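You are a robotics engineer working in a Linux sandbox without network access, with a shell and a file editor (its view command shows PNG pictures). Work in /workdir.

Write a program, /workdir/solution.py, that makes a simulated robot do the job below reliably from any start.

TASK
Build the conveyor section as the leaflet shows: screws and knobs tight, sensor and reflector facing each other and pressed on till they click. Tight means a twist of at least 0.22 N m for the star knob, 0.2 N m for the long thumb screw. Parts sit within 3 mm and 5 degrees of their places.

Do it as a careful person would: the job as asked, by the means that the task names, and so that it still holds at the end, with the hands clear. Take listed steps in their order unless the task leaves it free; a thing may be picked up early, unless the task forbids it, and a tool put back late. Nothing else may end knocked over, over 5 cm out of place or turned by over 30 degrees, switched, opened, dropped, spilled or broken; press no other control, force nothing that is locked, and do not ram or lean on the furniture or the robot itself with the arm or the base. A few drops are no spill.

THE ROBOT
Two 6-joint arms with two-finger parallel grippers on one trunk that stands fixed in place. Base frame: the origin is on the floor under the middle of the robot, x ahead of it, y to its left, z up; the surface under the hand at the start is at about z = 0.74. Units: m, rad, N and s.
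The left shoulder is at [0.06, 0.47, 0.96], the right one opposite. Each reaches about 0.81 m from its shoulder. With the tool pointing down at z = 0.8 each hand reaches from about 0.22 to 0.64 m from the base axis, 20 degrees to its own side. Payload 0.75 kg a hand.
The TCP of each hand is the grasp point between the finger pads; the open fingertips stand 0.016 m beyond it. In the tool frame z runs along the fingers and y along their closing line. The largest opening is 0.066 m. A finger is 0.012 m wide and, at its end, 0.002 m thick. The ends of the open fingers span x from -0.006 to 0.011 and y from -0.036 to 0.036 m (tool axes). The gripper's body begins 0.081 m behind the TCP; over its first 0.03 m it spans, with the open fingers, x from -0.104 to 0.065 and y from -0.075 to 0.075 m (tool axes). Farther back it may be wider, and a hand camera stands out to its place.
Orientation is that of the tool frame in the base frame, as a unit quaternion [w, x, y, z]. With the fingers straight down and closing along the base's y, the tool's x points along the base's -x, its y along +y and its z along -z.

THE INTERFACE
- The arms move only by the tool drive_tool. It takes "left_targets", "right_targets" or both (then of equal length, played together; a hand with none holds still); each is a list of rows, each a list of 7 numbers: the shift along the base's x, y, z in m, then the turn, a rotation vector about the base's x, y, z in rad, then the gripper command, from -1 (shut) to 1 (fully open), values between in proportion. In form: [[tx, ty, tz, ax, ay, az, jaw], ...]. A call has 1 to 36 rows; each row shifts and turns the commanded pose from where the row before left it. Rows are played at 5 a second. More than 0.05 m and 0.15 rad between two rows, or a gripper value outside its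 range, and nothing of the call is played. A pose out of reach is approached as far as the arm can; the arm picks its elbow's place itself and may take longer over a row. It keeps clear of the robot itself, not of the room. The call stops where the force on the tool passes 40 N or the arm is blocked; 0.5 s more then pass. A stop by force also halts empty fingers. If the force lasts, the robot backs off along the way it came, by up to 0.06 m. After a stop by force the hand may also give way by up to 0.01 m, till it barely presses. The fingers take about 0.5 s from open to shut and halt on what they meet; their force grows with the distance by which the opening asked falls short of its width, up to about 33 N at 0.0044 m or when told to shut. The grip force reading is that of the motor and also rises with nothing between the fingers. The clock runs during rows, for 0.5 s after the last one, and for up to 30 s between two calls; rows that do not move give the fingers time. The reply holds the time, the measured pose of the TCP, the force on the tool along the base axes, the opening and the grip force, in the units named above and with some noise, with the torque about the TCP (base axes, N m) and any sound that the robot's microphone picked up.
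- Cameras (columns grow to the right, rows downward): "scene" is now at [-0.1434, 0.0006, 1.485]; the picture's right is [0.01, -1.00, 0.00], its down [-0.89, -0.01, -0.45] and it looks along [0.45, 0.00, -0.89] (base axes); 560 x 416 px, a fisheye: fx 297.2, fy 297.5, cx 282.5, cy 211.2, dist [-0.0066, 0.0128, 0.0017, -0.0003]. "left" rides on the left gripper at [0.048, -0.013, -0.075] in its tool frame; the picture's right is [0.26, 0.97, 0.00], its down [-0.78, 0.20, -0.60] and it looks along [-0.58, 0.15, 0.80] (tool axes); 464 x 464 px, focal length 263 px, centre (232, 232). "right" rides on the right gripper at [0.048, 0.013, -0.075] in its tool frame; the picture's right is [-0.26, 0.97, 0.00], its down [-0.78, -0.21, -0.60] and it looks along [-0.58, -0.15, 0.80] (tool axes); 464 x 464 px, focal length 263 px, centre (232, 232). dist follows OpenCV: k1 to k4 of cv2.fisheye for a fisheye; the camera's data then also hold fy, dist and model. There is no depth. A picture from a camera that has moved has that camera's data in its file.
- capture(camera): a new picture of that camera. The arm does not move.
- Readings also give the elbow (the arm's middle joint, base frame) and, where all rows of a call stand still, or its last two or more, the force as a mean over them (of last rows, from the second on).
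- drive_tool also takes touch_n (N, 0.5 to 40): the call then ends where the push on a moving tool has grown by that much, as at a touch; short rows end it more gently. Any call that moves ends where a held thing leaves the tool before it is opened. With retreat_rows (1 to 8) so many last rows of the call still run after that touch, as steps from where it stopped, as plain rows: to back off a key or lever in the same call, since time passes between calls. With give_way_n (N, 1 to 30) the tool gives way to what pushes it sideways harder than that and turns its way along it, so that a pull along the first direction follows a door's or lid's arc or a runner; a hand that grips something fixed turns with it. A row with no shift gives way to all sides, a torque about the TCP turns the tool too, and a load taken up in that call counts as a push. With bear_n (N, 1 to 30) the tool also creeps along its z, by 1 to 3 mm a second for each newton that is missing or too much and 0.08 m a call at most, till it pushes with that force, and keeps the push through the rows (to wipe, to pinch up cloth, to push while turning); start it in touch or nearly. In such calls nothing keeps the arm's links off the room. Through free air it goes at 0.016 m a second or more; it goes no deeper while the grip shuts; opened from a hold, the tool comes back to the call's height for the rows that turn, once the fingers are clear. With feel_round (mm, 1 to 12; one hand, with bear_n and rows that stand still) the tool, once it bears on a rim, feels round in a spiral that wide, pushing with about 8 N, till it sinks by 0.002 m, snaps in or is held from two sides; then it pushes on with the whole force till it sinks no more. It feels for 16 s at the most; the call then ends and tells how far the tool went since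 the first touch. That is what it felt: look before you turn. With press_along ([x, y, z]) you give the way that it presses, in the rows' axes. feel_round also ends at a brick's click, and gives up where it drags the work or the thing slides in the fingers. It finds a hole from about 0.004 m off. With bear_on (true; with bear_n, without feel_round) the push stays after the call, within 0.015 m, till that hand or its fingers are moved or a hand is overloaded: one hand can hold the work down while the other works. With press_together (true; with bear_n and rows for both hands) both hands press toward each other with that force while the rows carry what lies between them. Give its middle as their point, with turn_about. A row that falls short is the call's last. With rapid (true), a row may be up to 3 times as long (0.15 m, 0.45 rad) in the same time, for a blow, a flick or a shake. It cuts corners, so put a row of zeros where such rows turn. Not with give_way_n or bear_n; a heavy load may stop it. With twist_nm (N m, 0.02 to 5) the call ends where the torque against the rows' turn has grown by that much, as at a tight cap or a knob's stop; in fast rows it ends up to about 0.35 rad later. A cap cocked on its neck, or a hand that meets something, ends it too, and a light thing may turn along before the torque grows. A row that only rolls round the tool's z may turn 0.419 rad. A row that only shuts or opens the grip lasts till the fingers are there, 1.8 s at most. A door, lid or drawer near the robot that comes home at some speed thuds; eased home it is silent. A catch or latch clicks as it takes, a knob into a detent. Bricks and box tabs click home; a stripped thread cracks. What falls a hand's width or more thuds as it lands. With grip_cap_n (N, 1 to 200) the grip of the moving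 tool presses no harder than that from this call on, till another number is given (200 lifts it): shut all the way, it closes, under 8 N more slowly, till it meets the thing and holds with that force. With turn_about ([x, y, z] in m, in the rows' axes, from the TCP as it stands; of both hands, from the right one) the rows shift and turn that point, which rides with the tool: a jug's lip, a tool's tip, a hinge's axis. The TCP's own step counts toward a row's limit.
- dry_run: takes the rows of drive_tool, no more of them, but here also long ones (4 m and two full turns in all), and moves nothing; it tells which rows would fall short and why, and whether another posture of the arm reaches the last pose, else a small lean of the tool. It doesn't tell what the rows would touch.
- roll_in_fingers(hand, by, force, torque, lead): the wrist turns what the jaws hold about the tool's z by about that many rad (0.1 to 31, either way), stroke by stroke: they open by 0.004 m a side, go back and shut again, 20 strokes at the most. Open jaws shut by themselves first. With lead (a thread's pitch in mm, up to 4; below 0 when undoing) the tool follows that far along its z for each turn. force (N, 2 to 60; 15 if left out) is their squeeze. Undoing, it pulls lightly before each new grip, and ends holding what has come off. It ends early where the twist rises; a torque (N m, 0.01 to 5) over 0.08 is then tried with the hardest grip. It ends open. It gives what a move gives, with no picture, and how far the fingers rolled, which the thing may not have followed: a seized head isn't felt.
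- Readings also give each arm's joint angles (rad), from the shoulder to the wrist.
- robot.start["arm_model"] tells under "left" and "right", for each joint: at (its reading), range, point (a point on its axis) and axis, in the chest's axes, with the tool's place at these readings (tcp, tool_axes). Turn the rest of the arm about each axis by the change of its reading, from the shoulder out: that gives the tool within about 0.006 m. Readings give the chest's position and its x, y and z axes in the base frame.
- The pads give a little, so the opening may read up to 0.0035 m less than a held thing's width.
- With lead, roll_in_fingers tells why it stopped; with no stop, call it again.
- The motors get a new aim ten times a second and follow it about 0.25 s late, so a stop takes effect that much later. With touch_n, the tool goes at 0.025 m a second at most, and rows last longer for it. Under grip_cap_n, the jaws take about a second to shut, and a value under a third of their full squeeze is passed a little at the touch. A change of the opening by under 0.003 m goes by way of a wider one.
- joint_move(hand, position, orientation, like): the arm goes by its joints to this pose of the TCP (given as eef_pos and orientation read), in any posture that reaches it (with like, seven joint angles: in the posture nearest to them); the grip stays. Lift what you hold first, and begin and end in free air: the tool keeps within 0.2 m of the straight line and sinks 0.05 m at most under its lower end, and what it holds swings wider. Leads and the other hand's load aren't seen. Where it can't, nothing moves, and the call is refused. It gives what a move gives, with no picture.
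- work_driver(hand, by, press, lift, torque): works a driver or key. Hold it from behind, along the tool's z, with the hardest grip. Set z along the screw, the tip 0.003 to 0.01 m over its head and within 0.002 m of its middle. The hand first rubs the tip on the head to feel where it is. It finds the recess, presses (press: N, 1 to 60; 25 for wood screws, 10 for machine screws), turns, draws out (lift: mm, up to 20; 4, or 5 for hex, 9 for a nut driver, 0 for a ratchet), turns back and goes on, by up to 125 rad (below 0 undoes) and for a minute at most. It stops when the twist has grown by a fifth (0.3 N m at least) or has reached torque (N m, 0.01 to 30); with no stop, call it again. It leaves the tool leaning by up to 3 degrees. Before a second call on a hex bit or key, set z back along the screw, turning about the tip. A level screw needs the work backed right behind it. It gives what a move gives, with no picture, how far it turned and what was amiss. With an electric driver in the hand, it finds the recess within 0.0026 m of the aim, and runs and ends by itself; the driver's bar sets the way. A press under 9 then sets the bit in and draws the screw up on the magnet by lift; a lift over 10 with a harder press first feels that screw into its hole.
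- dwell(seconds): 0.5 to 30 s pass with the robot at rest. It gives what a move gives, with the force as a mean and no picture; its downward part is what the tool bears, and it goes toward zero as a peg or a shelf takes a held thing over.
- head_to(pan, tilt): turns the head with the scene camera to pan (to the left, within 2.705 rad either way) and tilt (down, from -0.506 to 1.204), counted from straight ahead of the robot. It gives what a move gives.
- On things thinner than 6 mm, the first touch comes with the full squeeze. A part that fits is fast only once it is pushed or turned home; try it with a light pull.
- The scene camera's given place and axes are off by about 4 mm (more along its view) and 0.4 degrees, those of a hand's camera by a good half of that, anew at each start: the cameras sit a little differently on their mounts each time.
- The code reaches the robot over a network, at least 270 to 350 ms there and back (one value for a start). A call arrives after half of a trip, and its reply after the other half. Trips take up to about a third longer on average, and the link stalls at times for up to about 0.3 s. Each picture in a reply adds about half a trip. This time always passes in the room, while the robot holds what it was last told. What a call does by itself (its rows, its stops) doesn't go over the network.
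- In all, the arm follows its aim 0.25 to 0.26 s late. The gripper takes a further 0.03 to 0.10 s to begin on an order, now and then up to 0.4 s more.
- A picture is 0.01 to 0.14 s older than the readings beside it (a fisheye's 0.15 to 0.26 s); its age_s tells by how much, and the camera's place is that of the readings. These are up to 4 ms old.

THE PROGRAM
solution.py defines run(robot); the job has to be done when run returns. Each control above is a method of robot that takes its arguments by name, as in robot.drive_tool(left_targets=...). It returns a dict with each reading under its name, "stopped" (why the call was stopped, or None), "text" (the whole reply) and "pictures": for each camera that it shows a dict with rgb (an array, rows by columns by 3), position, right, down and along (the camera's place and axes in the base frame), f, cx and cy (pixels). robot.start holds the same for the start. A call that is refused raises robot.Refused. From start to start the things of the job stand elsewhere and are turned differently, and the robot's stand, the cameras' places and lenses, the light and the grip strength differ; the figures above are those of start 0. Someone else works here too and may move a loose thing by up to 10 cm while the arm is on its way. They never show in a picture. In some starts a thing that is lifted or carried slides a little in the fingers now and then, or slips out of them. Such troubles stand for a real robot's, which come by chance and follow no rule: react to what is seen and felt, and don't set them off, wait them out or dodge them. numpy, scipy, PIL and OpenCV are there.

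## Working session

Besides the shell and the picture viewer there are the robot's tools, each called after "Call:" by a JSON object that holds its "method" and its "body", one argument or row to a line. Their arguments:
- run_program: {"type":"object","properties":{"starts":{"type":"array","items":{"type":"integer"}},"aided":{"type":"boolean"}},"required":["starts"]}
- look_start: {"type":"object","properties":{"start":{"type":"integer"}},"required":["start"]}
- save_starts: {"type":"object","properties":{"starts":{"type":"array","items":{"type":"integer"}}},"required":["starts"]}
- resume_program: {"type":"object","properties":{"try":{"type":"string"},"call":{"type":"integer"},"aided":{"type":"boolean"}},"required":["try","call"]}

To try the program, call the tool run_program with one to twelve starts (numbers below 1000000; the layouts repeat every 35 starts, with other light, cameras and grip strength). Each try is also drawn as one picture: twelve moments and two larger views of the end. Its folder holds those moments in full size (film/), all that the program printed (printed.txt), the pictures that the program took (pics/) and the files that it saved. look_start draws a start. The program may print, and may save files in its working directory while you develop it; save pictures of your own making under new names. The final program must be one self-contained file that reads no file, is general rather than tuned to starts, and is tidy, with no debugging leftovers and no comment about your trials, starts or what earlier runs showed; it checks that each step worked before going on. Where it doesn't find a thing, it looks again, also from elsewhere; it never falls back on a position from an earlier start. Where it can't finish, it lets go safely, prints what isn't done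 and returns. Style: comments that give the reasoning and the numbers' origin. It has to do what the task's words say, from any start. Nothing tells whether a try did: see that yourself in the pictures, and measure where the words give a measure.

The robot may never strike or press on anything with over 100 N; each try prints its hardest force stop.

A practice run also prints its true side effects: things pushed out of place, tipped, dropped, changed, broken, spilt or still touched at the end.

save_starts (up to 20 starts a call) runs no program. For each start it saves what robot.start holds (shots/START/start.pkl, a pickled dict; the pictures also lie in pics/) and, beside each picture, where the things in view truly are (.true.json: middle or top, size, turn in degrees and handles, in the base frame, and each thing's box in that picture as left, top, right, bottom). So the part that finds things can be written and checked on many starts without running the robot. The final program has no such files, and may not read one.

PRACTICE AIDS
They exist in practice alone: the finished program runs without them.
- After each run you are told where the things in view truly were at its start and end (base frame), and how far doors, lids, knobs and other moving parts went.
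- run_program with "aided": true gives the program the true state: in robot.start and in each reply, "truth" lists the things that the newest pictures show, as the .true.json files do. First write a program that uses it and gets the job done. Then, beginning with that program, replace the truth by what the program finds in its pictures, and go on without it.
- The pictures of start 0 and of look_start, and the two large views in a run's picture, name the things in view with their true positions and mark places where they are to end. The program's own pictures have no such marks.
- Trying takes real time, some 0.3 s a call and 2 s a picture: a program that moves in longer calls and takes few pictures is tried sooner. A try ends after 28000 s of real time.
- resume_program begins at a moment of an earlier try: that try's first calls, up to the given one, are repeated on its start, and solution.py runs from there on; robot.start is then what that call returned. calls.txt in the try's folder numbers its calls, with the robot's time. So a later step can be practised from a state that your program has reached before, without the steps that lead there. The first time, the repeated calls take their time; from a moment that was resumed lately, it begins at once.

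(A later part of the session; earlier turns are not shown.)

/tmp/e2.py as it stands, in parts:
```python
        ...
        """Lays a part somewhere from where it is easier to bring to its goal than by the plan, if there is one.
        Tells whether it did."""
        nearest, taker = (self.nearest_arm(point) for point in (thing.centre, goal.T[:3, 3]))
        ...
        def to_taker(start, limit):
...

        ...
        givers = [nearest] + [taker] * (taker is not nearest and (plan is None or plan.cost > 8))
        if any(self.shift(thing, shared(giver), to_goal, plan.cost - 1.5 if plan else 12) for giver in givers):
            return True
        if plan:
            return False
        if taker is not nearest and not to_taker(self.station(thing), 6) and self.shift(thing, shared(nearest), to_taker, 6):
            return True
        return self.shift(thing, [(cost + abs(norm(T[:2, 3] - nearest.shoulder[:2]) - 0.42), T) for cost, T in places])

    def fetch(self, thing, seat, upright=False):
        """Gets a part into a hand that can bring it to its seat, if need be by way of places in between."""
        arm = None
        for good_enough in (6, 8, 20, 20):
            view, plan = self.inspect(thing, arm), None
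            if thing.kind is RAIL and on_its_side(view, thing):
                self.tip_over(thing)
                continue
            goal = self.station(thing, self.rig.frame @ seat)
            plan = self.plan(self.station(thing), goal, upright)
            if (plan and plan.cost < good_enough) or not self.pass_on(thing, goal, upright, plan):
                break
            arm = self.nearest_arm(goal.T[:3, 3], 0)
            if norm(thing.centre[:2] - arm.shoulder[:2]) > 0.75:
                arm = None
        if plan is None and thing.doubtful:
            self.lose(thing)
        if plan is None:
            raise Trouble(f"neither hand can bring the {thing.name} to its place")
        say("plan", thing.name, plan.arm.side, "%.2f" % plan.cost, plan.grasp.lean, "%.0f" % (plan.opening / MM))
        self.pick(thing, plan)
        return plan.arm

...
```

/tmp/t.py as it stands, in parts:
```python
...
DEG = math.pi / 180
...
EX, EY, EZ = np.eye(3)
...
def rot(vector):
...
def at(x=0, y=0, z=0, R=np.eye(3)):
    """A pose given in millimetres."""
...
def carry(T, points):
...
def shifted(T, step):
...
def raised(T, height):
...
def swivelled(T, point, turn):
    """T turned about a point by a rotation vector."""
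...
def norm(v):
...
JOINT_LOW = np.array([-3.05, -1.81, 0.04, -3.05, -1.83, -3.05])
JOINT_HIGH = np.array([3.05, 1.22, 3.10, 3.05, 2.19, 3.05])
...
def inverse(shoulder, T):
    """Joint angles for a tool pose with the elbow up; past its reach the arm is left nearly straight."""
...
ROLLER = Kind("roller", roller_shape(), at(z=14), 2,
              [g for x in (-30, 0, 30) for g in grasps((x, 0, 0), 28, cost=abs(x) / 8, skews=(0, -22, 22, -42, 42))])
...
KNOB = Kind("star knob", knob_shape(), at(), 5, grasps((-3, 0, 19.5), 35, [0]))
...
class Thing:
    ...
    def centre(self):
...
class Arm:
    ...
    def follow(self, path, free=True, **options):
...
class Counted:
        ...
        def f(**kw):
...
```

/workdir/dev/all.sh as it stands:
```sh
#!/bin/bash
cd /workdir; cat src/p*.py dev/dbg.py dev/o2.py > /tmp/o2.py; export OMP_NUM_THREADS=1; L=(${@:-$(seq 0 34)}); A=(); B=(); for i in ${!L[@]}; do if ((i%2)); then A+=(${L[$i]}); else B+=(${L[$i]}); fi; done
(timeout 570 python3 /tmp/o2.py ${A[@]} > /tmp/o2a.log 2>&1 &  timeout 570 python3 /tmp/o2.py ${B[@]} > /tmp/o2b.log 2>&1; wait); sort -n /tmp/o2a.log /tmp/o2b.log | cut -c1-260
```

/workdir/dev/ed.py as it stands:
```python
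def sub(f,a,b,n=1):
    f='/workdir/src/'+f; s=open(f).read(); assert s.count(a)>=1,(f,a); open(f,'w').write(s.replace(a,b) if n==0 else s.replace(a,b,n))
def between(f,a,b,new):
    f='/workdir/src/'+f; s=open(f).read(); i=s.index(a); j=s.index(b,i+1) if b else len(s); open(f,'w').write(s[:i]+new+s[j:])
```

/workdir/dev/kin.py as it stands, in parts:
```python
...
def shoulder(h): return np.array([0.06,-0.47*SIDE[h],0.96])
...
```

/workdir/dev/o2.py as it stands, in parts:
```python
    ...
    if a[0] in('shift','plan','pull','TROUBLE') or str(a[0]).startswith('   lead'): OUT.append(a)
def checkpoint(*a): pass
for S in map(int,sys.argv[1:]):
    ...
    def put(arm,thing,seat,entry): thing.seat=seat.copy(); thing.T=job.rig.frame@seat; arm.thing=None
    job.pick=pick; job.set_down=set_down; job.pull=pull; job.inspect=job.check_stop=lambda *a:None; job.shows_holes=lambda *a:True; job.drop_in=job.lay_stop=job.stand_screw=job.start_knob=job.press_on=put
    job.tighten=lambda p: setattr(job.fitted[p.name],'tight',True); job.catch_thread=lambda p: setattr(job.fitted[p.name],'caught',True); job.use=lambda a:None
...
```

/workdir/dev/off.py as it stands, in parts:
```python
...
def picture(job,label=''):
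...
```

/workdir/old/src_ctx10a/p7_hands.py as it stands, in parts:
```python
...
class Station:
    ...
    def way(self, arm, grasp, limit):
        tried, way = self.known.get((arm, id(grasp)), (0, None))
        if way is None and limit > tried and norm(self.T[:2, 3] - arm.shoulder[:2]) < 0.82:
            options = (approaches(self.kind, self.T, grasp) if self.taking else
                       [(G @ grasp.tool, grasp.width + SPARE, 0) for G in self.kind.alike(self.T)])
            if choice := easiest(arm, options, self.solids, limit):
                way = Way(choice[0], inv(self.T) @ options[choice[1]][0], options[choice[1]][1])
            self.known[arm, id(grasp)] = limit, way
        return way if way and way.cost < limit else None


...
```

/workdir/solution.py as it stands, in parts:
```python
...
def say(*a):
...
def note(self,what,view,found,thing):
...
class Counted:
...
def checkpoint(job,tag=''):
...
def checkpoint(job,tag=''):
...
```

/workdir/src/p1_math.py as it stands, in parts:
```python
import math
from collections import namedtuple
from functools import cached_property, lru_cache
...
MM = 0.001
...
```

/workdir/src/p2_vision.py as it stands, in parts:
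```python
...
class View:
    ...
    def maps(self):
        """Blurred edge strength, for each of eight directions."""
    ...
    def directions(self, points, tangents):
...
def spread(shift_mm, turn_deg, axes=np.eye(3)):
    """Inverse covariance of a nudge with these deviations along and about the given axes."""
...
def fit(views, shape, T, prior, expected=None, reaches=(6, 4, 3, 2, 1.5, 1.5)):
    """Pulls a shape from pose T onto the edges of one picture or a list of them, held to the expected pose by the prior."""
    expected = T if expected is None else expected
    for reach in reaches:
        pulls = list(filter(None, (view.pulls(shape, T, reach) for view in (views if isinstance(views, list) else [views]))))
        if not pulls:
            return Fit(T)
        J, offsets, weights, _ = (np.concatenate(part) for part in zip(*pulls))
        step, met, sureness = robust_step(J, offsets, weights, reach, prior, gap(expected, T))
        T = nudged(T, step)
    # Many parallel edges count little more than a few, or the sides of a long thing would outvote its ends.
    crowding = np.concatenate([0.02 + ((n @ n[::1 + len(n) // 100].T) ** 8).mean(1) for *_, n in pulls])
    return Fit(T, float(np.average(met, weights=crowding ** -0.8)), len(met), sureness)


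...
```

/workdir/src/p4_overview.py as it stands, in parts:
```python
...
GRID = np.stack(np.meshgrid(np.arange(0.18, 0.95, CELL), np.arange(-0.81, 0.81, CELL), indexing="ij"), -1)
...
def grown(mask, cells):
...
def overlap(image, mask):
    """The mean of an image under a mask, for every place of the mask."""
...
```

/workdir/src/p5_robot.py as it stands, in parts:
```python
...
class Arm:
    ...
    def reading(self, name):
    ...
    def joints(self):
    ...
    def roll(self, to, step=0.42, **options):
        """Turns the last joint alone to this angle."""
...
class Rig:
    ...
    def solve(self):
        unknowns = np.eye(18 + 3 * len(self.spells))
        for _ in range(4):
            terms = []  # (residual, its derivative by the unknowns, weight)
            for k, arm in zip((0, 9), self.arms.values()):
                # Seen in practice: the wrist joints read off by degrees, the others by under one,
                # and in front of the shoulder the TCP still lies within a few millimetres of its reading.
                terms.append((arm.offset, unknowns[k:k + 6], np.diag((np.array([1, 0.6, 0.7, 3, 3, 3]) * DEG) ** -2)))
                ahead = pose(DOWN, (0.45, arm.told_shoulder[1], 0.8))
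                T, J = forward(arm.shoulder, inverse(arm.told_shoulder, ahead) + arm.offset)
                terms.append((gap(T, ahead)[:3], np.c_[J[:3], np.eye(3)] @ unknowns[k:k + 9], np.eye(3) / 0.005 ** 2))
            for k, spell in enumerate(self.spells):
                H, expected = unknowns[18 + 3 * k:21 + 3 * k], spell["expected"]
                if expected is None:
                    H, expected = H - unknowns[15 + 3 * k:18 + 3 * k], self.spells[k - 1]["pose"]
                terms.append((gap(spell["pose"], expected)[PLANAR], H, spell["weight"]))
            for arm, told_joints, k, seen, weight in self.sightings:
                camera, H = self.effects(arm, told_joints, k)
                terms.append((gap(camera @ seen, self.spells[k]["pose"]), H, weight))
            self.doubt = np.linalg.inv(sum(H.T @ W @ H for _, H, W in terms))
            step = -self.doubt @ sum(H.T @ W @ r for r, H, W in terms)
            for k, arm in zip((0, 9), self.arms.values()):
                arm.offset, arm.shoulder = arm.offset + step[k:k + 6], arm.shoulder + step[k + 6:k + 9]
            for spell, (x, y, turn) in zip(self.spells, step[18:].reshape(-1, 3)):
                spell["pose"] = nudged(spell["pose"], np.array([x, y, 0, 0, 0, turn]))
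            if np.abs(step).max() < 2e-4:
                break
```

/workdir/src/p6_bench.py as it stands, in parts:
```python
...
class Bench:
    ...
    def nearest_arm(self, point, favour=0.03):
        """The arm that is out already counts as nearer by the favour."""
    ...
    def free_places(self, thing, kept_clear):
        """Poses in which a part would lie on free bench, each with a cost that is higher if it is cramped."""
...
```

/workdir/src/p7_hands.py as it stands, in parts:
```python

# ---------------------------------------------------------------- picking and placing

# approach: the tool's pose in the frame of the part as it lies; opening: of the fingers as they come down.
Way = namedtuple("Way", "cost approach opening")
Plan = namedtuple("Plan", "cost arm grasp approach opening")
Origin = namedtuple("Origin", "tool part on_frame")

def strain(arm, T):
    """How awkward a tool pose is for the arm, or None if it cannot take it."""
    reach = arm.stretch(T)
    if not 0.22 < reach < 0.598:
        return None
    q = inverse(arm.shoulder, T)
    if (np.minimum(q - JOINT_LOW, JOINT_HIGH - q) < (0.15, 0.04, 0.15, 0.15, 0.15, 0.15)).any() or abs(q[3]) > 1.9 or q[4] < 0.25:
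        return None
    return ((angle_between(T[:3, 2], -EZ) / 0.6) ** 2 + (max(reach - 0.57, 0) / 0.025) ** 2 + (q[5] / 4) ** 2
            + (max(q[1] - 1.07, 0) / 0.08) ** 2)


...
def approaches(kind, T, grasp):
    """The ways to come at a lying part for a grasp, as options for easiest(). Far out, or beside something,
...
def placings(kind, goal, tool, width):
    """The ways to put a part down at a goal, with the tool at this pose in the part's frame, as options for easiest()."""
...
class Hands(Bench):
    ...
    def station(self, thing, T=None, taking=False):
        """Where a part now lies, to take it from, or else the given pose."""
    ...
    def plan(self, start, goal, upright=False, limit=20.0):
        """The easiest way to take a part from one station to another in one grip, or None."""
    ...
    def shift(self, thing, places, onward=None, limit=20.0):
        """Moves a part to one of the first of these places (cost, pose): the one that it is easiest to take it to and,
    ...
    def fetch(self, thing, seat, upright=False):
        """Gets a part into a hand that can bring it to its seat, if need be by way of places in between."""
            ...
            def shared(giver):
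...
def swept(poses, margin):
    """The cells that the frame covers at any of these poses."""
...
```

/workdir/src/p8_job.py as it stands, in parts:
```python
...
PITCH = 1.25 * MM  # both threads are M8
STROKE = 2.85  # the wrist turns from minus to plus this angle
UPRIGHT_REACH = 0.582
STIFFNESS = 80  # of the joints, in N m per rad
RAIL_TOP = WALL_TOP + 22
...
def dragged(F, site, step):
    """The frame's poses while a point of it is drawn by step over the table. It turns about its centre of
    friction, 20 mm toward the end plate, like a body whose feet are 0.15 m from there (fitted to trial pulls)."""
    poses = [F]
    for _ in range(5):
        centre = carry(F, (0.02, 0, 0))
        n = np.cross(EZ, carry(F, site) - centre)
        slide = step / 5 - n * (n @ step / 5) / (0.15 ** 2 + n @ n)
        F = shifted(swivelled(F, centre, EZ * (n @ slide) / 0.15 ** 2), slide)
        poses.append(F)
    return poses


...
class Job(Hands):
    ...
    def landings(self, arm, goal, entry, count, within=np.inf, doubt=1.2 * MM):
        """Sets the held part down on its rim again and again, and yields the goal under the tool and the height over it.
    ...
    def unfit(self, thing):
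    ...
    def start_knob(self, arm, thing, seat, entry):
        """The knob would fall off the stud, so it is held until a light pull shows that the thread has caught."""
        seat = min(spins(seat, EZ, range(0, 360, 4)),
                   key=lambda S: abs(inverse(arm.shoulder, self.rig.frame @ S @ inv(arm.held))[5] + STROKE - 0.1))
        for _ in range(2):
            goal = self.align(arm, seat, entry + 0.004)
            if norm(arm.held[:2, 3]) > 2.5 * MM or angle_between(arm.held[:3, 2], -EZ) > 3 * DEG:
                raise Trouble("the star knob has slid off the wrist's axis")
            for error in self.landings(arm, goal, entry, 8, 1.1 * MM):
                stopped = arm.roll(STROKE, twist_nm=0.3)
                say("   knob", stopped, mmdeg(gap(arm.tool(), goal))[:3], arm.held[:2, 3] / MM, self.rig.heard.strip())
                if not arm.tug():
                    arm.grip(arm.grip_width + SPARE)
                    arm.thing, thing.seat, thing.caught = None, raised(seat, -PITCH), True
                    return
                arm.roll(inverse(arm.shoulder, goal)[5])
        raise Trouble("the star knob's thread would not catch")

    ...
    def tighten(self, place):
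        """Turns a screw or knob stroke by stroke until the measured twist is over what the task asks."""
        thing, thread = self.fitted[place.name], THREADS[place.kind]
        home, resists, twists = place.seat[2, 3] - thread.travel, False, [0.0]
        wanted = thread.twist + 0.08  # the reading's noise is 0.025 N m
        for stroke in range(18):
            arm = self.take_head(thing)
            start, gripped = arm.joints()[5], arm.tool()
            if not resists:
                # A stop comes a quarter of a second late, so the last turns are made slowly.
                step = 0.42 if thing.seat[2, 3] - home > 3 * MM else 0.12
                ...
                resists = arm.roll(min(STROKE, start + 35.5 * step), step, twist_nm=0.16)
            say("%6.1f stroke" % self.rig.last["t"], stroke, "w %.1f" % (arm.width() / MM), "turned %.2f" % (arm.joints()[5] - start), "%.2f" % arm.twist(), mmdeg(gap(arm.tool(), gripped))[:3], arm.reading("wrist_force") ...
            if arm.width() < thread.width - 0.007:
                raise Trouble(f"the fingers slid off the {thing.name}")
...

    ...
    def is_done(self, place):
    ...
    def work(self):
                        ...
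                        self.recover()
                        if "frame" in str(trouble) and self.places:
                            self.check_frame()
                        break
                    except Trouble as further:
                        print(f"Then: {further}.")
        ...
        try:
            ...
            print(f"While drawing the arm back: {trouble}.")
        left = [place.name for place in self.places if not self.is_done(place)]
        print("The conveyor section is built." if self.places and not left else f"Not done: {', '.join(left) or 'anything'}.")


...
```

```bash
cd /workdir; python3 - <<'E'
s=open('/tmp/e2.py').read()
s=s.replace('''Tells whether it did."""''','''Gives the arm that is to go on with it, or None if it was not moved."""''')
s=s.replace('''for giver in givers):
            return True
        if plan:
            return False''','''for giver in givers):
            return taker
        if plan:
            return None''').replace('''to_taker, 6):
            return True
        return self.shift(thing, [(cost + abs(norm(T[:2, 3] - nearest.shoulder[:2]) - 0.42), T) for cost, T in places])''','''to_taker, 6):
            return taker
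        easy = [(cost + abs(norm(T[:2, 3] - nearest.shoulder[:2]) - 0.42), T) for cost, T in places]
        return nearest if self.shift(thing, easy) else None''')
s=s.replace('''or not self.pass_on(thing, goal, upright, plan):
                break
            arm = self.nearest_arm(goal.T[:3, 3], 0)
            if norm(thing.centre[:2] - arm.shoulder[:2]) > 0.75:
                arm = None
''','''or not (arm := self.pass_on(thing, goal, upright, plan)):
                break
''')
exec(s)
E
sed -n '/def pass_on/,/def recover/p' src/p7_hands.py
python3 - <<'E'
import glob,re
for r in sorted(glob.glob('/workdir/runs/04[1]_*')+glob.glob('/workdir/runs/038_*')+glob.glob('/workdir/runs/033_*')):
    L=open(r+'/log.txt').read().split('== checkpoint'); out=[]; tw=[]
    for b in L:
        h=b.split('\n')[0]
        if 'fitting' in h and 'screw' in h:
            n=len(re.findall('peck',b)); out.append('%d%s'%(n,'' if 'drawn' in b or ('TROUBLE' not in b) else 'x'))
        if 'tightening' in h:
            t=[float(x) for x in re.findall(r'bear \S+ (\S+)',b)]; tw.append('%s%.2f%s'%('k' if 'knob' in h else 's',max(t) if t else -1,'x' if 'TROUBLE' in b else ''))
    print(r[-13:],' '.join(out).ljust(30),' '.join(tw))
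E
```

```text
    def pass_on(self, thing, goal, upright, plan):
        """Lays a part somewhere from where it is easier to bring to its goal than by the plan, if there is one.
        Gives the arm that is to go on with it, or None if it was not moved."""
        nearest, taker = (self.nearest_arm(point) for point in (thing.centre, goal.T[:3, 3]))
        places = [(0, self.rig.frame @ rail.seat @ at(x, 0, 22)) for rail in self.things for x in (-128, -55, 55, 128)
                  if thing.kind is KNOB and rail.kind is RAIL and rail.seat is not None]
        places += self.free_places(thing, swept([self.rig.frame], 0.02))

        def shared(giver):
            """The places, ranked by how well both this arm and the taker reach them. At 0.42 m that is easiest."""
            reaches = ([norm(T[:2, 3] - arm.shoulder[:2]) for arm in (giver, taker)] for _, T in places)
            return [(cost + max(given, taken + 0.08 * upright, 0.42) + 0.1 * norm(T[:2, 3] - goal.T[:2, 3])
                     + 9 * (upright and taken > 0.59), T) for (cost, T), (given, taken) in zip(places, reaches)]

        def to_goal(start, limit):
            return self.plan(start, goal, upright, limit)

        def to_taker(start, limit):
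            return next(filter(None, (start.way(taker, grasp, limit) for grasp in thing.kind.grasps)), None)

        # A hand that can only just take the part may do better by first laying it down nearer to itself.
        givers = [nearest] + [taker] * (taker is not nearest and (plan is None or plan.cost > 8))
        if any(self.shift(thing, shared(giver), to_goal, plan.cost - 1.5 if plan else 12) for giver in givers):
            return taker
        if plan:
            return None
        if taker is not nearest and not to_taker(self.station(thing), 6) and self.shift(thing, shared(nearest), to_taker, 6):
            return taker
        easy = [(cost + abs(norm(T[:2, 3] - nearest.shoulder[:2]) - 0.42), T) for cost, T in places]
        return nearest if self.shift(thing, easy) else None

    def fetch(self, thing, seat, upright=False):
        """Gets a part into a hand that can bring it to its seat, if need be by way of places in between."""
        arm = None
        for good_enough in (6, 8, 20, 20):
            view, plan = self.inspect(thing, arm), None
            if thing.kind is RAIL and on_its_side(view, thing):
                self.tip_over(thing)
                continue
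            goal = self.station(thing, self.rig.frame @ seat)
            plan = self.plan(self.station(thing), goal, upright)
            if (plan and plan.cost < good_enough) or not (arm := self.pass_on(thing, goal, upright, plan)):
                break
        if plan is None and thing.doubtful:
            self.lose(thing)
        if plan is None:
            raise Trouble(f"neither hand can bring the {thing.name} to its place")
        say("plan", thing.name, plan.arm.side, "%.2f" % plan.cost, plan.grasp.lean, "%.0f" % (plan.opening / MM))
        self.pick(thing, plan)
        return plan.arm

    def recover(self):
033_start1031 10 1 0x 1                      s-1.00x s-1.00x s0.29 s0.37 k0.33 k0.32
033_start1032 11 1                           s0.33 s0.32 k0.32 k0.35
033_start1033 1 1                            s0.32 s0.30
033_start1034 1 1                            s0.38 s0.28 k0.36 k0.30
033_start1036 1 24 22                        s0.28 s-1.00x s-1.00x s-1.00x s-1.00x s-1.00x s-1.00x
033_start1037 1 1                            s0.37 s0.34 k0.30 k0.30
033_start1038 1 1                            s0.29 s0.29 k0.31 k0.31
033_start1039                                
033_start1040 1 1                            s0.28 s0.31 k0.30 k0.39
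033_start1041 1 1                            s0.31 s0.30 k0.31 k0.33
033_start1042 1 1                            s0.04x s-1.00x s-1.00x s0.30 s0.32 k0.31 k0.31
033_start1043 1 1                            s0.27
038_start1044 1 1                            s0.31 s0.35 k0.30 k0.33
038_start1045 1 1                            s0.28 s0.33 k0.30 k0.37
038_start1046 1                              
038_start1047 1 13x 13x 3                    s0.34 s0.34 k0.31 k0.35
038_start1048 1 1                            s0.29 s0.31 k0.33 k0.34
038_start1049 3 10                           s0.29 s0.32 k0.30 k0.35
038_start1050 3 3                            s0.32 s0.38 k0.32 k0.35
038_start1051                                
038_start1052 1 1                            s0.31 s0.30 k0.31 k0.31
038_start1053 3 0x 1                         s0.32 s0.33 k0.36 k0.32
038_start1057 1 1                            s0.29 s0.30
038_start1058 0x 1 1                         s0.34 s0.33 k0.32 k0.30
041_start1054 1 1                            s0.32 s0.29 k0.32 k0.33
041_start1055 1 1                            s0.32 s0.31 k0.32 k0.31
041_start1056 1 1                            s0.30 s0.35 k0.31 k0.33
041_start1059 13x 0x 1 1                     s0.31 s0.31 k0.30 k0.31
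041_start1060 0x 1 2                         s0.41 s0.28 k0.32 k0.32
041_start1061 1 5                            s0.29 s0.29 k0.31 k0.31
041_start1062 2 5                            s0.32 s0.37 k0.31 k0.38
041_start1063 1 1                            s0.31 s0.28 k0.31 k0.32
041_start1070 2 1                            s0.37 s0.28 k0.33 k0.30
041_start1081                                
041_start1086 1 3                            s0.39 s0.29 k0.33 k0.31
041_start1092 0x 13x 13x 2 1                 s0.30 s0.29 k0.32 k0.34
```

```bash
cd /workdir; cat dev/o3.py | head -50; sed -n 1,60p dev/off.py; sed -i 's/job.shows_holes=lambda \*a:True; //; s/^def checkpoint(\*a): pass/def checkpoint(*a): pass\ndef on_its_side(*a): return False/' dev/o2.py; (dev/all.sh > /tmp/all.log 2>&1 &)
```

```text
exec(open('dev/off.py').read().split("if __name__")[0])
res={}
for S in map(int,sys.argv[2:]):
    v,tr=shot(S); o=Overview(v); fr=[t for t in tr if t['name']=='conveyor frame'][0]; F=flat(*fr['centre'][:2],fr['yaw']*DEG)
    l=o.find_large(LEAFLET,0.77,range(-40,41,2))
    o.account_for([(t.shape,t.T) for t in truth_things(tr)]+[(FRAME,F)])
    bs=sorted(o.find(BLOCK,3,(np.abs(GRID-(F[:2,3]+(-0.05,-0.38)))<0.13).all(2)),key=lambda f:-f.score*o.tint(BLOCK,f.T))
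    b=bs[0] if bs else Fit(np.eye(4))
    print(S,'%.2f'%l.score,np.round(l.T[:2,3]-F[:2,3],3),'%.0f'%(heading(l.T)/DEG),'| %.2f %.2f'%(b.score,o.tint(BLOCK,b.T)),np.round(b.T[:2,3]-F[:2,3],3),'%.0f'%(heading(b.T)/DEG),flush=True)
    res[S]=(l.score,l.T,b.score,b.T)
pickle.dump(res,open(sys.argv[1],'wb'))
import sys,json
exec(open('dev/s1.py').read().split("def top")[0])
Arm.told_joints=lambda s: np.zeros(6)
class FakeRobot:
    Refused=KeyError; start={}
def offline(S):
    v,tr=shot(S); job=Job(FakeRobot()); fr=[t for t in tr if t['name']=='conveyor frame'][0]
    F=flat(*fr['centre'][:2],fr['yaw']*DEG); job.rig.spells=[dict(pose=F)]
    job.things=truth_things(tr); o=Overview(v)
    cells=GRID[o.bare]; x0=np.percentile(cells[:,0],0.1); y0,y1=np.percentile(cells[:,1],[0.1,99.9])
    bench=(GRID[...,0]>x0+.004)&(GRID[...,1]>y0+.004)&(GRID[...,1]<y1-.004); job.top=bench
    job.blocked=lambda: ~bench
    ls,LT,bs,BT={**pickle.load(open('dev/fixa.pkl','rb')),**pickle.load(open('dev/fixb.pkl','rb'))}[S]
    if S==17: LT=flat(F[0,3]+0.17,F[1,3]-0.03,0)@LEAFLET.rest
    job.things+=[Thing(LEAFLET,LT),Thing(BLOCK,BT)]
    job.places=leaflet_places(int(np.sign(F[0,1])))
    return job,(x0,y0,y1)
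def picture(job,label=''):
    im=np.zeros((*GRID.shape[:2],3),np.uint8); im[job.top]=(90,70,20)
    for (s,T),c in zip(job.solids(),[(150,150,150)]+[{RAIL:(255,255,255),ROLLER:(200,200,120),STOP:(0,220,220),BLOCK:(60,120,180),SENSOR:(255,0,0),REFLECTOR:(0,100,255),LEAFLET:(120,120,160),KNOB:(0,0,0),SCREW:(0,0,200)}[t.kind] for t in job.things]): im[cells_under([(s,T)])]=c
    for a in job.arms: im[np.abs(np.linalg.norm(GRID-a.shoulder[:2],axis=2)-0.582)<0.002]=(0,160,0)
    im=im[::-1,::-1][40:].copy(); cv2.putText(im,label,(3,14),0,0.5,(0,255,255),1); return im
if __name__=='__main__' and sys.argv[1]=='bench':
    for S in range(35):
        job,b=offline(S); print(S,np.round(b,3),job.rig.frame[:2,3],len(job.things))
```

```bash
cd /workdir; cat > /tmp/e3.py <<'E'
exec(open('dev/ed.py').read())
sub('p1_math.py','import math\n','''"""Builds the conveyor section in the leaflet's order: frame, six rollers, end stop, two thumb screws,
two guide rails, two star knobs, light sensor and reflector.

Everything is found by fitting outlines of the parts to the edges in the pictures: roughly from the head,
then closely from a hand. The joints read several degrees off, so each sighting of the frame also refines
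an estimate of both arms' errors, and a held part is always measured against the frame in one picture.
The work goes in steps. Each is checked by sight, feel or sound, and after a trouble the hand is cleared,
lost parts are sought again, and the first step that is not done is taken up anew.
"""
import math
''')
sub('p5_robot.py','''                # Seen in practice: the wrist joints read off by degrees, the others by under one,
                # and in front of the shoulder the TCP still lies within a few millimetres of its reading.''','''                # The priors follow the robot's description: the tool is turned by 2 to 6 degrees from its reading
                # but lies within some millimetres of it, so the error must be mostly in the wrist's joints.''')
sub('p8_job.py','''like a body whose feet are 0.15 m from there (fitted to trial pulls)."""''','''like a body whose feet are 0.15 m from there, as its corners are."""''')
sub('p8_job.py','''            for error in self.landings(arm, goal, entry, 8, 1.1 * MM):
                stopped = arm.roll(STROKE, twist_nm=0.3)
                say("   knob", stopped, ''','''            for _ in self.landings(arm, goal, entry, 8, 1.1 * MM):
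                arm.roll(STROKE, twist_nm=0.3)
                say("   knob", ''')
sub('p8_job.py','for stroke in range(18):','for _ in range(18):  # the travel takes 8 full strokes')
sub('p8_job.py','''self.rig.last["t"], stroke, "w''','''self.rig.last["t"], "w''')
sub('p8_job.py','''                        if "frame" in str(trouble) and self.places:
''','''                        if self.places and "frame" in str(trouble):  # it may have been moved
''')
sub('p8_job.py','''                    except Trouble as further:''','''                    except Exception as further:''')
E
python3 /tmp/e3.py; cat > final.sh <<'E'
#!/bin/bash
cat /workdir/src/p*.py | grep -v '^\s*say(\|^\s*\(self\.\)\?rig\.note(\|^\s*checkpoint(\|Counted(' > ${1:-/workdir/solution.py}
E
chmod +x final.sh; ./final.sh /tmp/final.py; python3 -c "
import ast;ast.parse(open('/tmp/final.py').read());print('ok')"; grep -n "say(\|note(\|mmdeg\|checkpoint\|Counted\|trial\|practice\|start [0-9]\|earlier run\|TODO\|debug" /tmp/final.py; wc -l /tmp/final.py; awk 'length>130' /tmp/final.py | wc -l; awk 'length>120' /tmp/final.py | wc -l; awk '{print length}' /tmp/final.py | sort -n | tail -3; cat dev/lint.py; grep -n "#" /tmp/final.py | grep -v "^[0-9]*:# ---" | sed 's/^\([0-9]*\):.*#/\1 #/' | cut -c1-170
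```

```text
ok
2592 /tmp/final.py
10
45
136
144
145
import ast,sys,builtins,symtable,re
src=open(sys.argv[1]).read(); tree=ast.parse(src)
top=symtable.symtable(src,'s','exec'); G={s.get_name() for s in top.get_symbols() if s.is_assigned() or s.is_imported() or s.is_namespace()}
used=set()
def walk(t):
    for s in t.get_symbols():
        n=s.get_name()
        if s.is_referenced() and (s.is_global() or t is top):
            used.add(n)
            if n not in G and not hasattr(builtins,n): print('undefined',n,t.get_name())
        if t.get_type()==symtable.SymbolTableType.FUNCTION and s.is_local() and not s.is_referenced() and n not in('_','self') and not n.startswith('.'):
            def free(tt): return any((x.get_name()==n and x.is_free()) for c in tt.get_children() for x in c.get_symbols()) or any(free(c) for c in tt.get_children())
            if not free(t): print('unused local',n,t.get_name())
    for c in t.get_children(): walk(c)
walk(top)
print('unused globals',G-used)
attrs={n.attr for n in ast.walk(tree) if isinstance(n,ast.Attribute) and isinstance(n.ctx,ast.Load)}
defs={n.name for c in ast.walk(tree) if isinstance(c,ast.ClassDef) for n in c.body if isinstance(n,ast.FunctionDef)}
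stored={n.attr for n in ast.walk(tree) if isinstance(n,ast.Attribute) and isinstance(n.ctx,ast.Store)}
print('unused attrs',(defs|stored)-attrs-{'__init__'})
own={n.attr for n in ast.walk(tree) if isinstance(n,ast.Attribute) and isinstance(n.value,ast.Name) and n.value.id in('self','arm','thing','view','rig')}
print('unknown attrs',own-defs-stored)
print('long lines',sum(len(l)>140 for l in src.split('\n')),'lines',src.count('\n'))
21 # height of the bench, from the robot's description
26 # Poses are 4 x 4 matrices in the base frame unless their name says otherwise.
115 # Link lengths and joint ranges are those of robot.start["arm_model"]. Joint angles
116 # here are six, and all count the same way round on both arms.
282 # the slope of sqrt(brightness) per pixel at which an edge counts half
291 # pixels that the fingers cover
292 # (shape, pose) of things known to stand in the view
294 # Scaled to a like brightness, and the root evens out the grain of dark and bright parts.
436 # Many parallel edges count little more than a few, or the sides of a long thing would outvote its ends.
457 # the edge maps are that many pixels wide
499 # Sizes (mm) were measured by fitting these outlines to close hand-camera pictures.
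501 # along the frame, whose x points to the end plate
511 # a wall's two faces, and the back of its slots
534 # cross members
637 # the middle of the finger pads in the tool frame
648 # turns to try where only its outline tells them apart
649 # the likeliest first
674 # tool: the tool's pose in the part's frame. skews: by how many degrees the open fingers may come at it askew.
690 # The screw lies on its head's rim and its tip. It is gripped with the camera on the tip's side.
694 # The knob is gripped with its axis on the tool's, so that the wrist alone can turn it.
704 # How many there are of each kind, and the merit (see Overview) that parts true finds from false ones.
714 # it was found in an odd pose, and no grip has yet borne that out
715 # of a thread
792 # Grey parts differ from the bench by 0.25 to 0.4 in log red over green; shadows darken it by up to 0.5.
800 # strong light washes the colours out, so these are lenient
809 # pixels that are not yet accounted for
860 # end for end it looks much the same, so that is always tried too
927 # a dull side has faint edges, but still stands out from the bench
968 # A fit may have caught a highlight for an edge, or be a little off lengthwise, so the best are jogged.
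979 # the parts of a nudge that keep a thing flat on the table
980 # what is left of a frame sighting after calibration
1009 # true joint angles less their readings
1012 # where it must be for the true joint angles to fit
1014 # the camera's true pose in the tool frame
1016 # the joint angles that the commanded pose stands for
1018 # the part that it holds
1019 # that part's pose in the tool frame: as last seen, and as first gripped
1020 # where it was taken from
1022 # the score that a true fit reaches with this camera in this light
1023 # per joint: corrections to the modelled sag and friction
1026 # -- what is read
1077 # it sits up to 6 mm from its given place
1081 # so that the fit turns about the camera
1091 # -- moving
1129 # close to the robot's own body only rows are allowed
1136 # A joint that need not move is aimed at the middle of its friction, where it stays put.
1237 # in steps, so that a loose screw stays in its hole
1261 # all sounds since this was last cleared
1306 # (residual, its derivative by the unknowns, weight)
1308 # The priors follow the robot's description: the tool is turned by 2 to 6 degrees from its reading
1309 # but lies within some millimetres of it, so the error must be mostly in the wrist's joints.
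1334 # how much wider than a part the fingers come down
1335 # front and top of the deck under the arms, with the berth that dry_run shows it is given
1353 # the wrist
1401 # the arm that is out over the table
1402 # takes what the head's camera sees to where the hands find it
1403 # the cells of the bench's top
1404 # for a kind of part, where one last went missing
1428 # The arm trails its rows, so the middle of a way needs more room than its ends. 21 mm clear the empty rack.
1436 # Rows cut corners, so the hand is up a row before each obstacle and stays up for a row after it.
1479 # a row of parts can cut a corner off
1483 # -- the frame
1490 # true fits score over 0.6
1494 # true fits score over 0.45, false ones about 0.3
1513 # it is all but hidden, and was seen a moment ago
1530 # true fits score 0.48 to 0.85
1550 # -- the loose parts
1593 # its slot tells more than its shiny sides
1633 # false fits reach 0.48
1668 # approach: the tool's pose in the frame of the part as it lies; opening: of the fingers as they come down.
1724 # it stands
1734 # A shallower grip keeps the tips off the table.
1746 # a leaning hand cocks them on their pins
1748 # from the rollers' side the stop's wall hides the tip
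1782 # what is known already is asked first
1804 # in free air it comes within 4 mm
1807 # A shallow grip would squeeze a roller out. Half closed, the fingers of a tilted hand have room to go deeper.
1814 # The closing pads square the part and centre it between them, but do not shift it along them.
1818 # the pads give that much
1840 # it is gripped at any turn of its lobes
1846 # a swing that shows a face edge-on makes several edges match one, so it has to earn its size
1857 # the hand is not to follow the turn of its lobes
1865 # A plan leaves 8 mm of the arm's reach unused, and half of that may go to how the part came to be gripped.
1891 # a tilted rail leans on one finger
1942 # A hand that can only just take the part may do better by first laying it down nearer to itself.
2012 # seat: the part's pose on the frame, as in the leaflet. entry: how far above it the part first meets its hole's rim.
2014 # head: how high it is gripped. travel: from the thread's first turn till it is home. twist: what the task asks.
2017 # both threads are M8
2018 # the wrist turns from minus to plus this angle
2020 # of the joints, in N m per rad
2059 # the fitted parts go by their places' names
2060 # how often each arm has failed to move the frame
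2061 # how far a screw or knob may be beyond UPRIGHT_REACH
2062 # counted so that each looks from other sides
2063 # parts for which no other place was found; the frame has to keep clear of them
2065 # -- step 1: the frame
2094 # the pads are below the slots
2106 # room for the hand
2115 # at 60 mm the arm counts as blocked
2144 # The soft joints have to be aimed ahead to bring up the force, and further if the frame still falls short.
2169 # it is not pulled at again for what the arm's reach has to spare
2174 # a pull may go that much too far
2182 # It goes where the hand that will fit it reaches with ease, or else the hand that is nearest.
2192 # -- steps 2 to 7: what all parts have in common
2235 # Its tip stays at the aim while the pressed arm gives sideways, so it swings by a degree in the fingers.
2246 # A screw that has swung far in the fingers is better gripped anew.
2269 # it lies flat, but may have slid
2271 # it can lean by 27 degrees in the stop's hole
2290 # A roller for a slot that its hand cannot reach is passed on by way of a nearer slot.
2307 # -- and what is their own
2335 # the pads centre the stop between them, but do not shift it along them
2428 # much lower, the fingertips would sweep the stop's wall
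2432 # Slipping fingers walk off sideways, and turning back there would sweep the frame along.
2444 # that is as likely the camera's error, so the difference is split
2486 # the reading's noise is 0.025 N m
2487 # the travel takes 8 full strokes
2491 # A stop comes a quarter of a second late, so the last turns are made slowly.
2501 # or the grip bears no more
2509 # -- the order of things
2553 # the stop has to be free to shift till both screws have caught
2566 # a freak picture that upsets the arithmetic is a trouble like any other
2572 # it may have been moved
2581 # it is lowered till it rests on something
```

```bash
cd /workdir; awk 'length>124 {print FILENAME":"FNR": "$0}' src/p*.py | grep -v "say(\|\.note("; cat /tmp/all.log
```

```text
src/p2_vision.py:105:             corners.append(start + np.roll([(radius * c, radius * s, h) for c, s in circle for h in (0, length)], axis + 1, 1))
src/p2_vision.py:185:             if norm(sight - other_sight) < size + other_size and (other is not shape or norm(where[:3, 3] - T[:3, 3]) > 0.015):
src/p2_vision.py:247:         return np.where(seen, self.maps[self.directions(points[len(points) // 2], tangents), i[..., 1], i[..., 0]], 0.08).mean(1)
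src/p2_vision.py:280:         pulls = list(filter(None, (view.pulls(shape, T, reach) for view in (views if isinstance(views, list) else [views]))))
src/p4_overview.py:87:             hull = cv2.convexHull(np.argwhere(self.bare | (np.abs(GRID - (0.55, 0)) < 0.01).all(2))[:, ::-1].astype(np.int32))
src/p4_overview.py:122:             score = overlap(inside, body) * (1 - 0.7 * overlap(around, grown(body, 4 if kind is ROLLER else 6) & ~grown(body, 1)))
src/p4_overview.py:129:             best[np.linalg.norm((GRID - GRID[k]) @ rot(EZ * yaws[k])[:2, :2] / (0.02 + kind.shape.size / 6, 0.025), axis=2) < 1] = 0
src/p4_overview.py:246:             turned = [swivelled(T, carry(T, shape.middle), m * axis * step) for T in poses for axis in np.eye(3) for m in (-1, 1)]
src/p4_overview.py:254:                 fits += map(judged, (shifted(found.T, axis * 4 * MM), swivelled(found.T, middle, axis * 0.008 / shape.size)))
src/p6_bench.py:110:         up, down = (arm.line(A, B, 0.12) if abs(A[2, 3] - B[2, 3]) > 0.003 else [] for A, B in ((start, over[0]), (over[-1], goal)))
src/p6_bench.py:341:                 places += [(0.1 * (not wide), shifted(T, (*point, 0))) for point, wide in zip(GRID[::3, ::3][fits], roomy[fits])]
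src/p7_hands.py:16:     if (np.minimum(q - JOINT_LOW, JOINT_HIGH - q) < (0.15, 0.04, 0.15, 0.15, 0.15, 0.15)).any() or abs(q[3]) > 1.9 or q[4] < 0.25:
src/p7_hands.py:100:             options = approaches(self.kind, self.T, grasp) if self.taking else placings(self.kind, self.T, grasp.tool, grasp.width)
src/p7_hands.py:226:         tool = shifted(tool, np.r_[(carry(goal, thing.shape.middle) - carry(tool @ arm.held, thing.shape.middle))[:2], bottom - lowest])
src/p7_hands.py:245:                 then = plan and (onward(self.station(thing, T, taking=True), min(limit, left - plan.cost)) if onward else plan._replace(cost=0))
src/p7_hands.py:258:         places = [(cost + norm(T[:2, 3] - rail.centre[:2]), T @ at(0, -6 * m, 3.5, rot(EX * -51 * m * DEG)) @ at(0, -11 * m))
src/p7_hands.py:290:         if taker is not nearest and not to_taker(self.station(thing), 6) and self.shift(thing, shared(nearest), to_taker, 6):
src/p8_job.py:85:         for u, dx, dy in product((-123, -73, -23, 27, 77, 108), np.arange(-0.24, 0.03, 0.01), np.arange(-0.18, 0.181, 0.012)):
src/p8_job.py:90:             options.append((handovers + 200 * max(beyond + 0.012, 0) + 10 * (beyond > -0.005) + 8 * math.hypot(dx, dy) + 6 * askew, site, poses))
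src/p8_job.py:225:             stopped = arm.follow([inverse(arm.shoulder, raised(target, z * MM)) for z in (4, 4, 2, 0, -2.5, -5, -6.5)], free=False)
src/p8_job.py:233:                     # Its tip stays at the aim while the pressed arm gives sideways, so it swings by a degree in the fingers.
src/p8_job.py:274:             found = max((fit(view, thing.shape, T, spread((2.5, 2.5, 1), (tilt, tilt, 4))) for T in starts), key=lambda f: f.score)
src/p8_job.py:293:         thing = next((t for t in spare + relays if self.plan(self.station(t), self.station(t, goal), place.kind is KNOB, 5)), spare[0])
src/p8_job.py:379:         if not self.shift(screw, [(cost + abs(norm(T[:2, 3] - arm.shoulder[:2]) - 0.42) + 0.3 * norm(T[:2, 3] - screw.centre[:2]), T)
src/p8_job.py:507:             thing.seat = raised(thing.seat, -min(PITCH * (arm.joints()[5] - start) / (2 * math.pi), thing.seat[2, 3] - home))
src/p8_job.py:599:         print("The conveyor section is built." if self.places and not left else f"Not done: {', '.join(left) or 'anything'}.")
```

```bash
cd /workdir; cat > /tmp/e4.py <<'E'
exec(open('dev/ed.py').read())
sub('p8_job.py','from there, as its corners are)."""' if 0 else '0.15 m from there, as its corners are."""','0.15 m from there (both are measured)."""')
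sub('p8_job.py','# the travel takes 8 full strokes','# the travel takes about 8 strokes')
sub('p8_job.py','UPRIGHT_REACH = 0.582\n','UPRIGHT_REACH = 0.582  # in plan from the shoulder; with the wrist raised over a screw that is 15 mm short of a straight arm\n' if 0 else 'UPRIGHT_REACH = 0.582  # in plan from the shoulder; it leaves the elbow a little bent with the hand over a screw\n')
sub('p8_job.py','STIFFNESS = 80  # of the joints, in N m per rad','STIFFNESS = 80  # of the joints, in N m per rad, measured from how far the arm gives under a load')
sub('p7_hands.py','''# ---------------------------------------------------------------- picking and placing

''','''# ---------------------------------------------------------------- picking and placing
# Ways of doing a thing are compared by a cost. 0 is an upright hand with room all round; about 1 is added
# for a lean of 35 degrees, for a nearly straight arm, or for passing within a few millimetres of something.
# Laying a part down once more on its way counts as 1.5.

''')
sub('p7_hands.py','''    if not 0.22 < reach < 0.598:
        return None
    q = inverse(arm.shoulder, T)
    if (np.minimum(q - JOINT_LOW, JOINT_HIGH - q) < (0.15, 0.04, 0.15, 0.15, 0.15, 0.15)).any() or abs(q[3]) > 1.9 or q[4] < 0.25:
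        return None
''','''    if not 0.22 < reach < 0.598:  # 8 mm short of the straight arm
        return None
    q = inverse(arm.shoulder, T)
    near_limit = (np.minimum(q - JOINT_LOW, JOINT_HIGH - q) < (0.15, 0.04, 0.15, 0.15, 0.15, 0.15)).any()
    if near_limit or abs(q[3]) > 1.9 or q[4] < 0.25:  # near a straight wrist, small moves take large turns
        return None
''')
sub('p7_hands.py','''            options = approaches(self.kind, self.T, grasp) if self.taking else placings(self.kind, self.T, grasp.tool, grasp.width)
''','''            options = (approaches(self.kind, self.T, grasp) if self.taking
                       else placings(self.kind, self.T, grasp.tool, grasp.width))
''')
sub('p7_hands.py','''        tool = shifted(tool, np.r_[(carry(goal, thing.shape.middle) - carry(tool @ arm.held, thing.shape.middle))[:2], bottom - lowest])
''','''        off = carry(goal, thing.shape.middle) - carry(tool @ arm.held, thing.shape.middle)
        tool = shifted(tool, np.r_[off[:2], bottom - lowest])
''')
sub('p7_hands.py','''                then = plan and (onward(self.station(thing, T, taking=True), min(limit, left - plan.cost)) if onward else plan._replace(cost=0))
''','''                then = plan and (onward(self.station(thing, T, taking=True), min(limit, left - plan.cost))
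                                 if onward else plan._replace(cost=0))
''')
sub('p7_hands.py','''        places = [(cost + norm(T[:2, 3] - rail.centre[:2]), T @ at(0, -6 * m, 3.5, rot(EX * -51 * m * DEG)) @ at(0, -11 * m))
                  for cost, T in self.free_places(rail, swept([self.rig.frame], 0.02)) for m in (-1, 1)]
''','''        on_edge = [at(0, -6 * m, 3.5, rot(EX * -51 * m * DEG)) @ at(0, -11 * m) for m in (-1, 1)]
        places = [(cost + norm(T[:2, 3] - rail.centre[:2]), T @ tilted)
                  for cost, T in self.free_places(rail, swept([self.rig.frame], 0.02)) for tilted in on_edge]
''')
sub('p7_hands.py','''        if taker is not nearest and not to_taker(self.station(thing), 6) and self.shift(thing, shared(nearest), to_taker, 6):
''','''        out_of_reach = taker is not nearest and not to_taker(self.station(thing), 6)
        if out_of_reach and self.shift(thing, shared(nearest), to_taker, 6):
''')
sub('p2_vision.py','''            corners.append(start + np.roll([(radius * c, radius * s, h) for c, s in circle for h in (0, length)], axis + 1, 1))
''','''            rims = [(radius * c, radius * s, h) for c, s in circle for h in (0, length)]
            corners.append(start + np.roll(rims, axis + 1, 1))
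''')
sub('p2_vision.py','''            if norm(sight - other_sight) < size + other_size and (other is not shape or norm(where[:3, 3] - T[:3, 3]) > 0.015):
''','''            itself = other is shape and norm(where[:3, 3] - T[:3, 3]) <= 0.015
            if norm(sight - other_sight) < size + other_size and not itself:
''')
sub('p2_vision.py','''        return np.where(seen, self.maps[self.directions(points[len(points) // 2], tangents), i[..., 1], i[..., 0]], 0.08).mean(1)
''','''        directions = self.directions(points[len(points) // 2], tangents)
        return np.where(seen, self.maps[directions, i[..., 1], i[..., 0]], 0.08).mean(1)
''')
sub('p2_vision.py','''    for reach in reaches:
        pulls = list(filter(None, (view.pulls(shape, T, reach) for view in (views if isinstance(views, list) else [views]))))
''','''    views = views if isinstance(views, list) else [views]
    for reach in reaches:
        pulls = list(filter(None, (view.pulls(shape, T, reach) for view in views)))
''')
sub('p4_overview.py','''            hull = cv2.convexHull(np.argwhere(self.bare | (np.abs(GRID - (0.55, 0)) < 0.01).all(2))[:, ::-1].astype(np.int32))
''','''            cells = self.bare | (np.abs(GRID - (0.55, 0)) < 0.01).all(2)
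            hull = cv2.convexHull(np.argwhere(cells)[:, ::-1].astype(np.int32))
''')
sub('p4_overview.py','''            score = overlap(inside, body) * (1 - 0.7 * overlap(around, grown(body, 4 if kind is ROLLER else 6) & ~grown(body, 1)))
''','''            ring = grown(body, 4 if kind is ROLLER else 6) & ~grown(body, 1)
            score = overlap(inside, body) * (1 - 0.7 * overlap(around, ring))
''')
sub('p4_overview.py','''            best[np.linalg.norm((GRID - GRID[k]) @ rot(EZ * yaws[k])[:2, :2] / (0.02 + kind.shape.size / 6, 0.025), axis=2) < 1] = 0
''','''            apart = (GRID - GRID[k]) @ rot(EZ * yaws[k])[:2, :2]
            best[np.linalg.norm(apart / (0.02 + kind.shape.size / 6, 0.025), axis=2) < 1] = 0
''')
sub('p4_overview.py','''m * axis * step) for T in poses for axis in np.eye(3) for m in (-1, 1)]''','''m * axis * step)
                      for T in poses for axis in np.eye(3) for m in (-1, 1)]''')
sub('p4_overview.py','''                fits += map(judged, (shifted(found.T, axis * 4 * MM), swivelled(found.T, middle, axis * 0.008 / shape.size)))
''','''                jogged = shifted(found.T, axis * 4 * MM), swivelled(found.T, middle, axis * 0.008 / shape.size)
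                fits += map(judged, jogged)
''')
sub('p6_bench.py','''> 0.003 else [] for A, B in ((start, over[0]), (over[-1], goal)))''','''> 0.003 else []
                    for A, B in ((start, over[0]), (over[-1], goal)))''')
sub('p6_bench.py','''shifted(T, (*point, 0))) for point, wide in zip(''','''shifted(T, (*point, 0)))
                           for point, wide in zip(''')
sub('p8_job.py','''        for u, dx, dy in product((-123, -73, -23, 27, 77, 108), np.arange(-0.24, 0.03, 0.01), np.arange(-0.18, 0.181, 0.012)):
''','''        sites = (-123, -73, -23, 27, 77, 108)  # along the near wall, between the slots
        for u, dx, dy in product(sites, np.arange(-0.24, 0.03, 0.01), np.arange(-0.18, 0.181, 0.012)):
''')
sub('p8_job.py','''            options.append((handovers + 200 * max(beyond + 0.012, 0) + 10 * (beyond > -0.005) + 8 * math.hypot(dx, dy) + 6 * askew, site, poses))
''','''            short = 200 * max(beyond + 0.012, 0) + 10 * (beyond > -0.005)  # a pull ends up to 12 mm off its aim
            options.append((handovers + short + 8 * math.hypot(dx, dy) + 6 * askew, site, poses))
''')
sub('p8_job.py','''            stopped = arm.follow([inverse(arm.shoulder, raised(target, z * MM)) for z in (4, 4, 2, 0, -2.5, -5, -6.5)], free=False)
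''','''            path = [inverse(arm.shoulder, raised(target, z * MM)) for z in (4, 4, 2, 0, -2.5, -5, -6.5)]
            stopped = arm.follow(path, free=False)
''')
sub('p8_job.py','''# Its tip stays at the aim while the pressed arm gives sideways, so it swings by a degree in the fingers.''','''# Its tip stays at the aim while the pressed arm gives sideways, so it swings in the fingers.''')
sub('p8_job.py','''            found = max((fit(view, thing.shape, T, spread((2.5, 2.5, 1), (tilt, tilt, 4))) for T in starts), key=lambda f: f.score)
''','''            prior = spread((2.5, 2.5, 1), (tilt, tilt, 4))
            found = max((fit(view, thing.shape, T, prior) for T in starts), key=lambda f: f.score)
''')
sub('p8_job.py','''        thing = next((t for t in spare + relays if self.plan(self.station(t), self.station(t, goal), place.kind is KNOB, 5)), spare[0])
        self.unfit(thing)
        arm = self.fetch(thing, place.seat, upright=place.kind is KNOB)
''','''        upright = place.kind is KNOB
        thing = next((t for t in spare + relays if self.plan(self.station(t), self.station(t, goal), upright, 5)), spare[0])
        self.unfit(thing)
        arm = self.fetch(thing, place.seat, upright)
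''')
sub('p8_job.py','''        if not self.shift(screw, [(cost + abs(norm(T[:2, 3] - arm.shoulder[:2]) - 0.42) + 0.3 * norm(T[:2, 3] - screw.centre[:2]), T)
                                  for cost, T in self.free_places(screw, swept([self.rig.frame], 0.04))]):
''','''        places = [(cost + abs(norm(T[:2, 3] - arm.shoulder[:2]) - 0.42) + 0.3 * norm(T[:2, 3] - screw.centre[:2]), T)
                  for cost, T in self.free_places(screw, swept([self.rig.frame], 0.04))]
        if not self.shift(screw, places):
''')
sub('p8_job.py','''            thing.seat = raised(thing.seat, -min(PITCH * (arm.joints()[5] - start) / (2 * math.pi), thing.seat[2, 3] - home))
''','''            sunk = PITCH * (arm.joints()[5] - start) / (2 * math.pi)
            thing.seat = raised(thing.seat, -min(sunk, thing.seat[2, 3] - home))
''')
sub('p8_job.py','''        left = [place.name for place in self.places if not self.is_done(place)]
        print("The conveyor section is built." if self.places and not left else f"Not done: {', '.join(left) or 'anything'}.")
''','''        left = [place.name for place in self.places if not self.is_done(place)] if self.places else ["the whole job"]
        print(f"Not done: {', '.join(left)}." if left else "The conveyor section is built.")
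''')
E
python3 /tmp/e4.py; ./final.sh /tmp/final.py; python3 dev/lint.py /tmp/final.py | grep -v "unused local"; awk 'length>124' /tmp/final.py | wc -l; cat /tmp/all.log /tmp/o2a.log /tmp/o2b.log | cut -c1-220
```

```text
unused globals {'run'}
unused attrs set()
unknown attrs {'EDGE'}
long lines 0 lines 2619
0
1 carries 19 t 14 lead 54 left | shifts: rail rail screw knob | hard: screw 4.27/-58 screw 3.80/-58 | tilt:  
3 carries 10 t 13 lead 40 left | shifts: rail rail | hard: screw 4.86/-58 | tilt:  ['(\'fitting the near thumb screw\', TypeError("can\'t multiply sequence by non-int of type \'numpy.bool\'"), \'Traceback (most recent ca
5 carries 23 t 40 lead 40 right | shifts: rail screw rail reflector screw | hard: screw 4.11/-64 screw 4.27/-58 | tilt:  
0 carries 21 t 35 lead 40 right | shifts: rail knob rail screw | hard: screw 3.80/-52 | tilt:  
2 carries 21 t 17 lead 40 left | shifts: rail rail screw knob knob reflector | hard:  | tilt:  
4 carries 17 t 13 lead 42 left | shifts: rail rail knob knob | hard: screw 4.74/-52 screw 4.72/-70 | tilt: screw 18/37 ['(\'fitting the reflector\', TypeError("can\'t multiply sequence by non-int of type \'numpy.bool\'")
```

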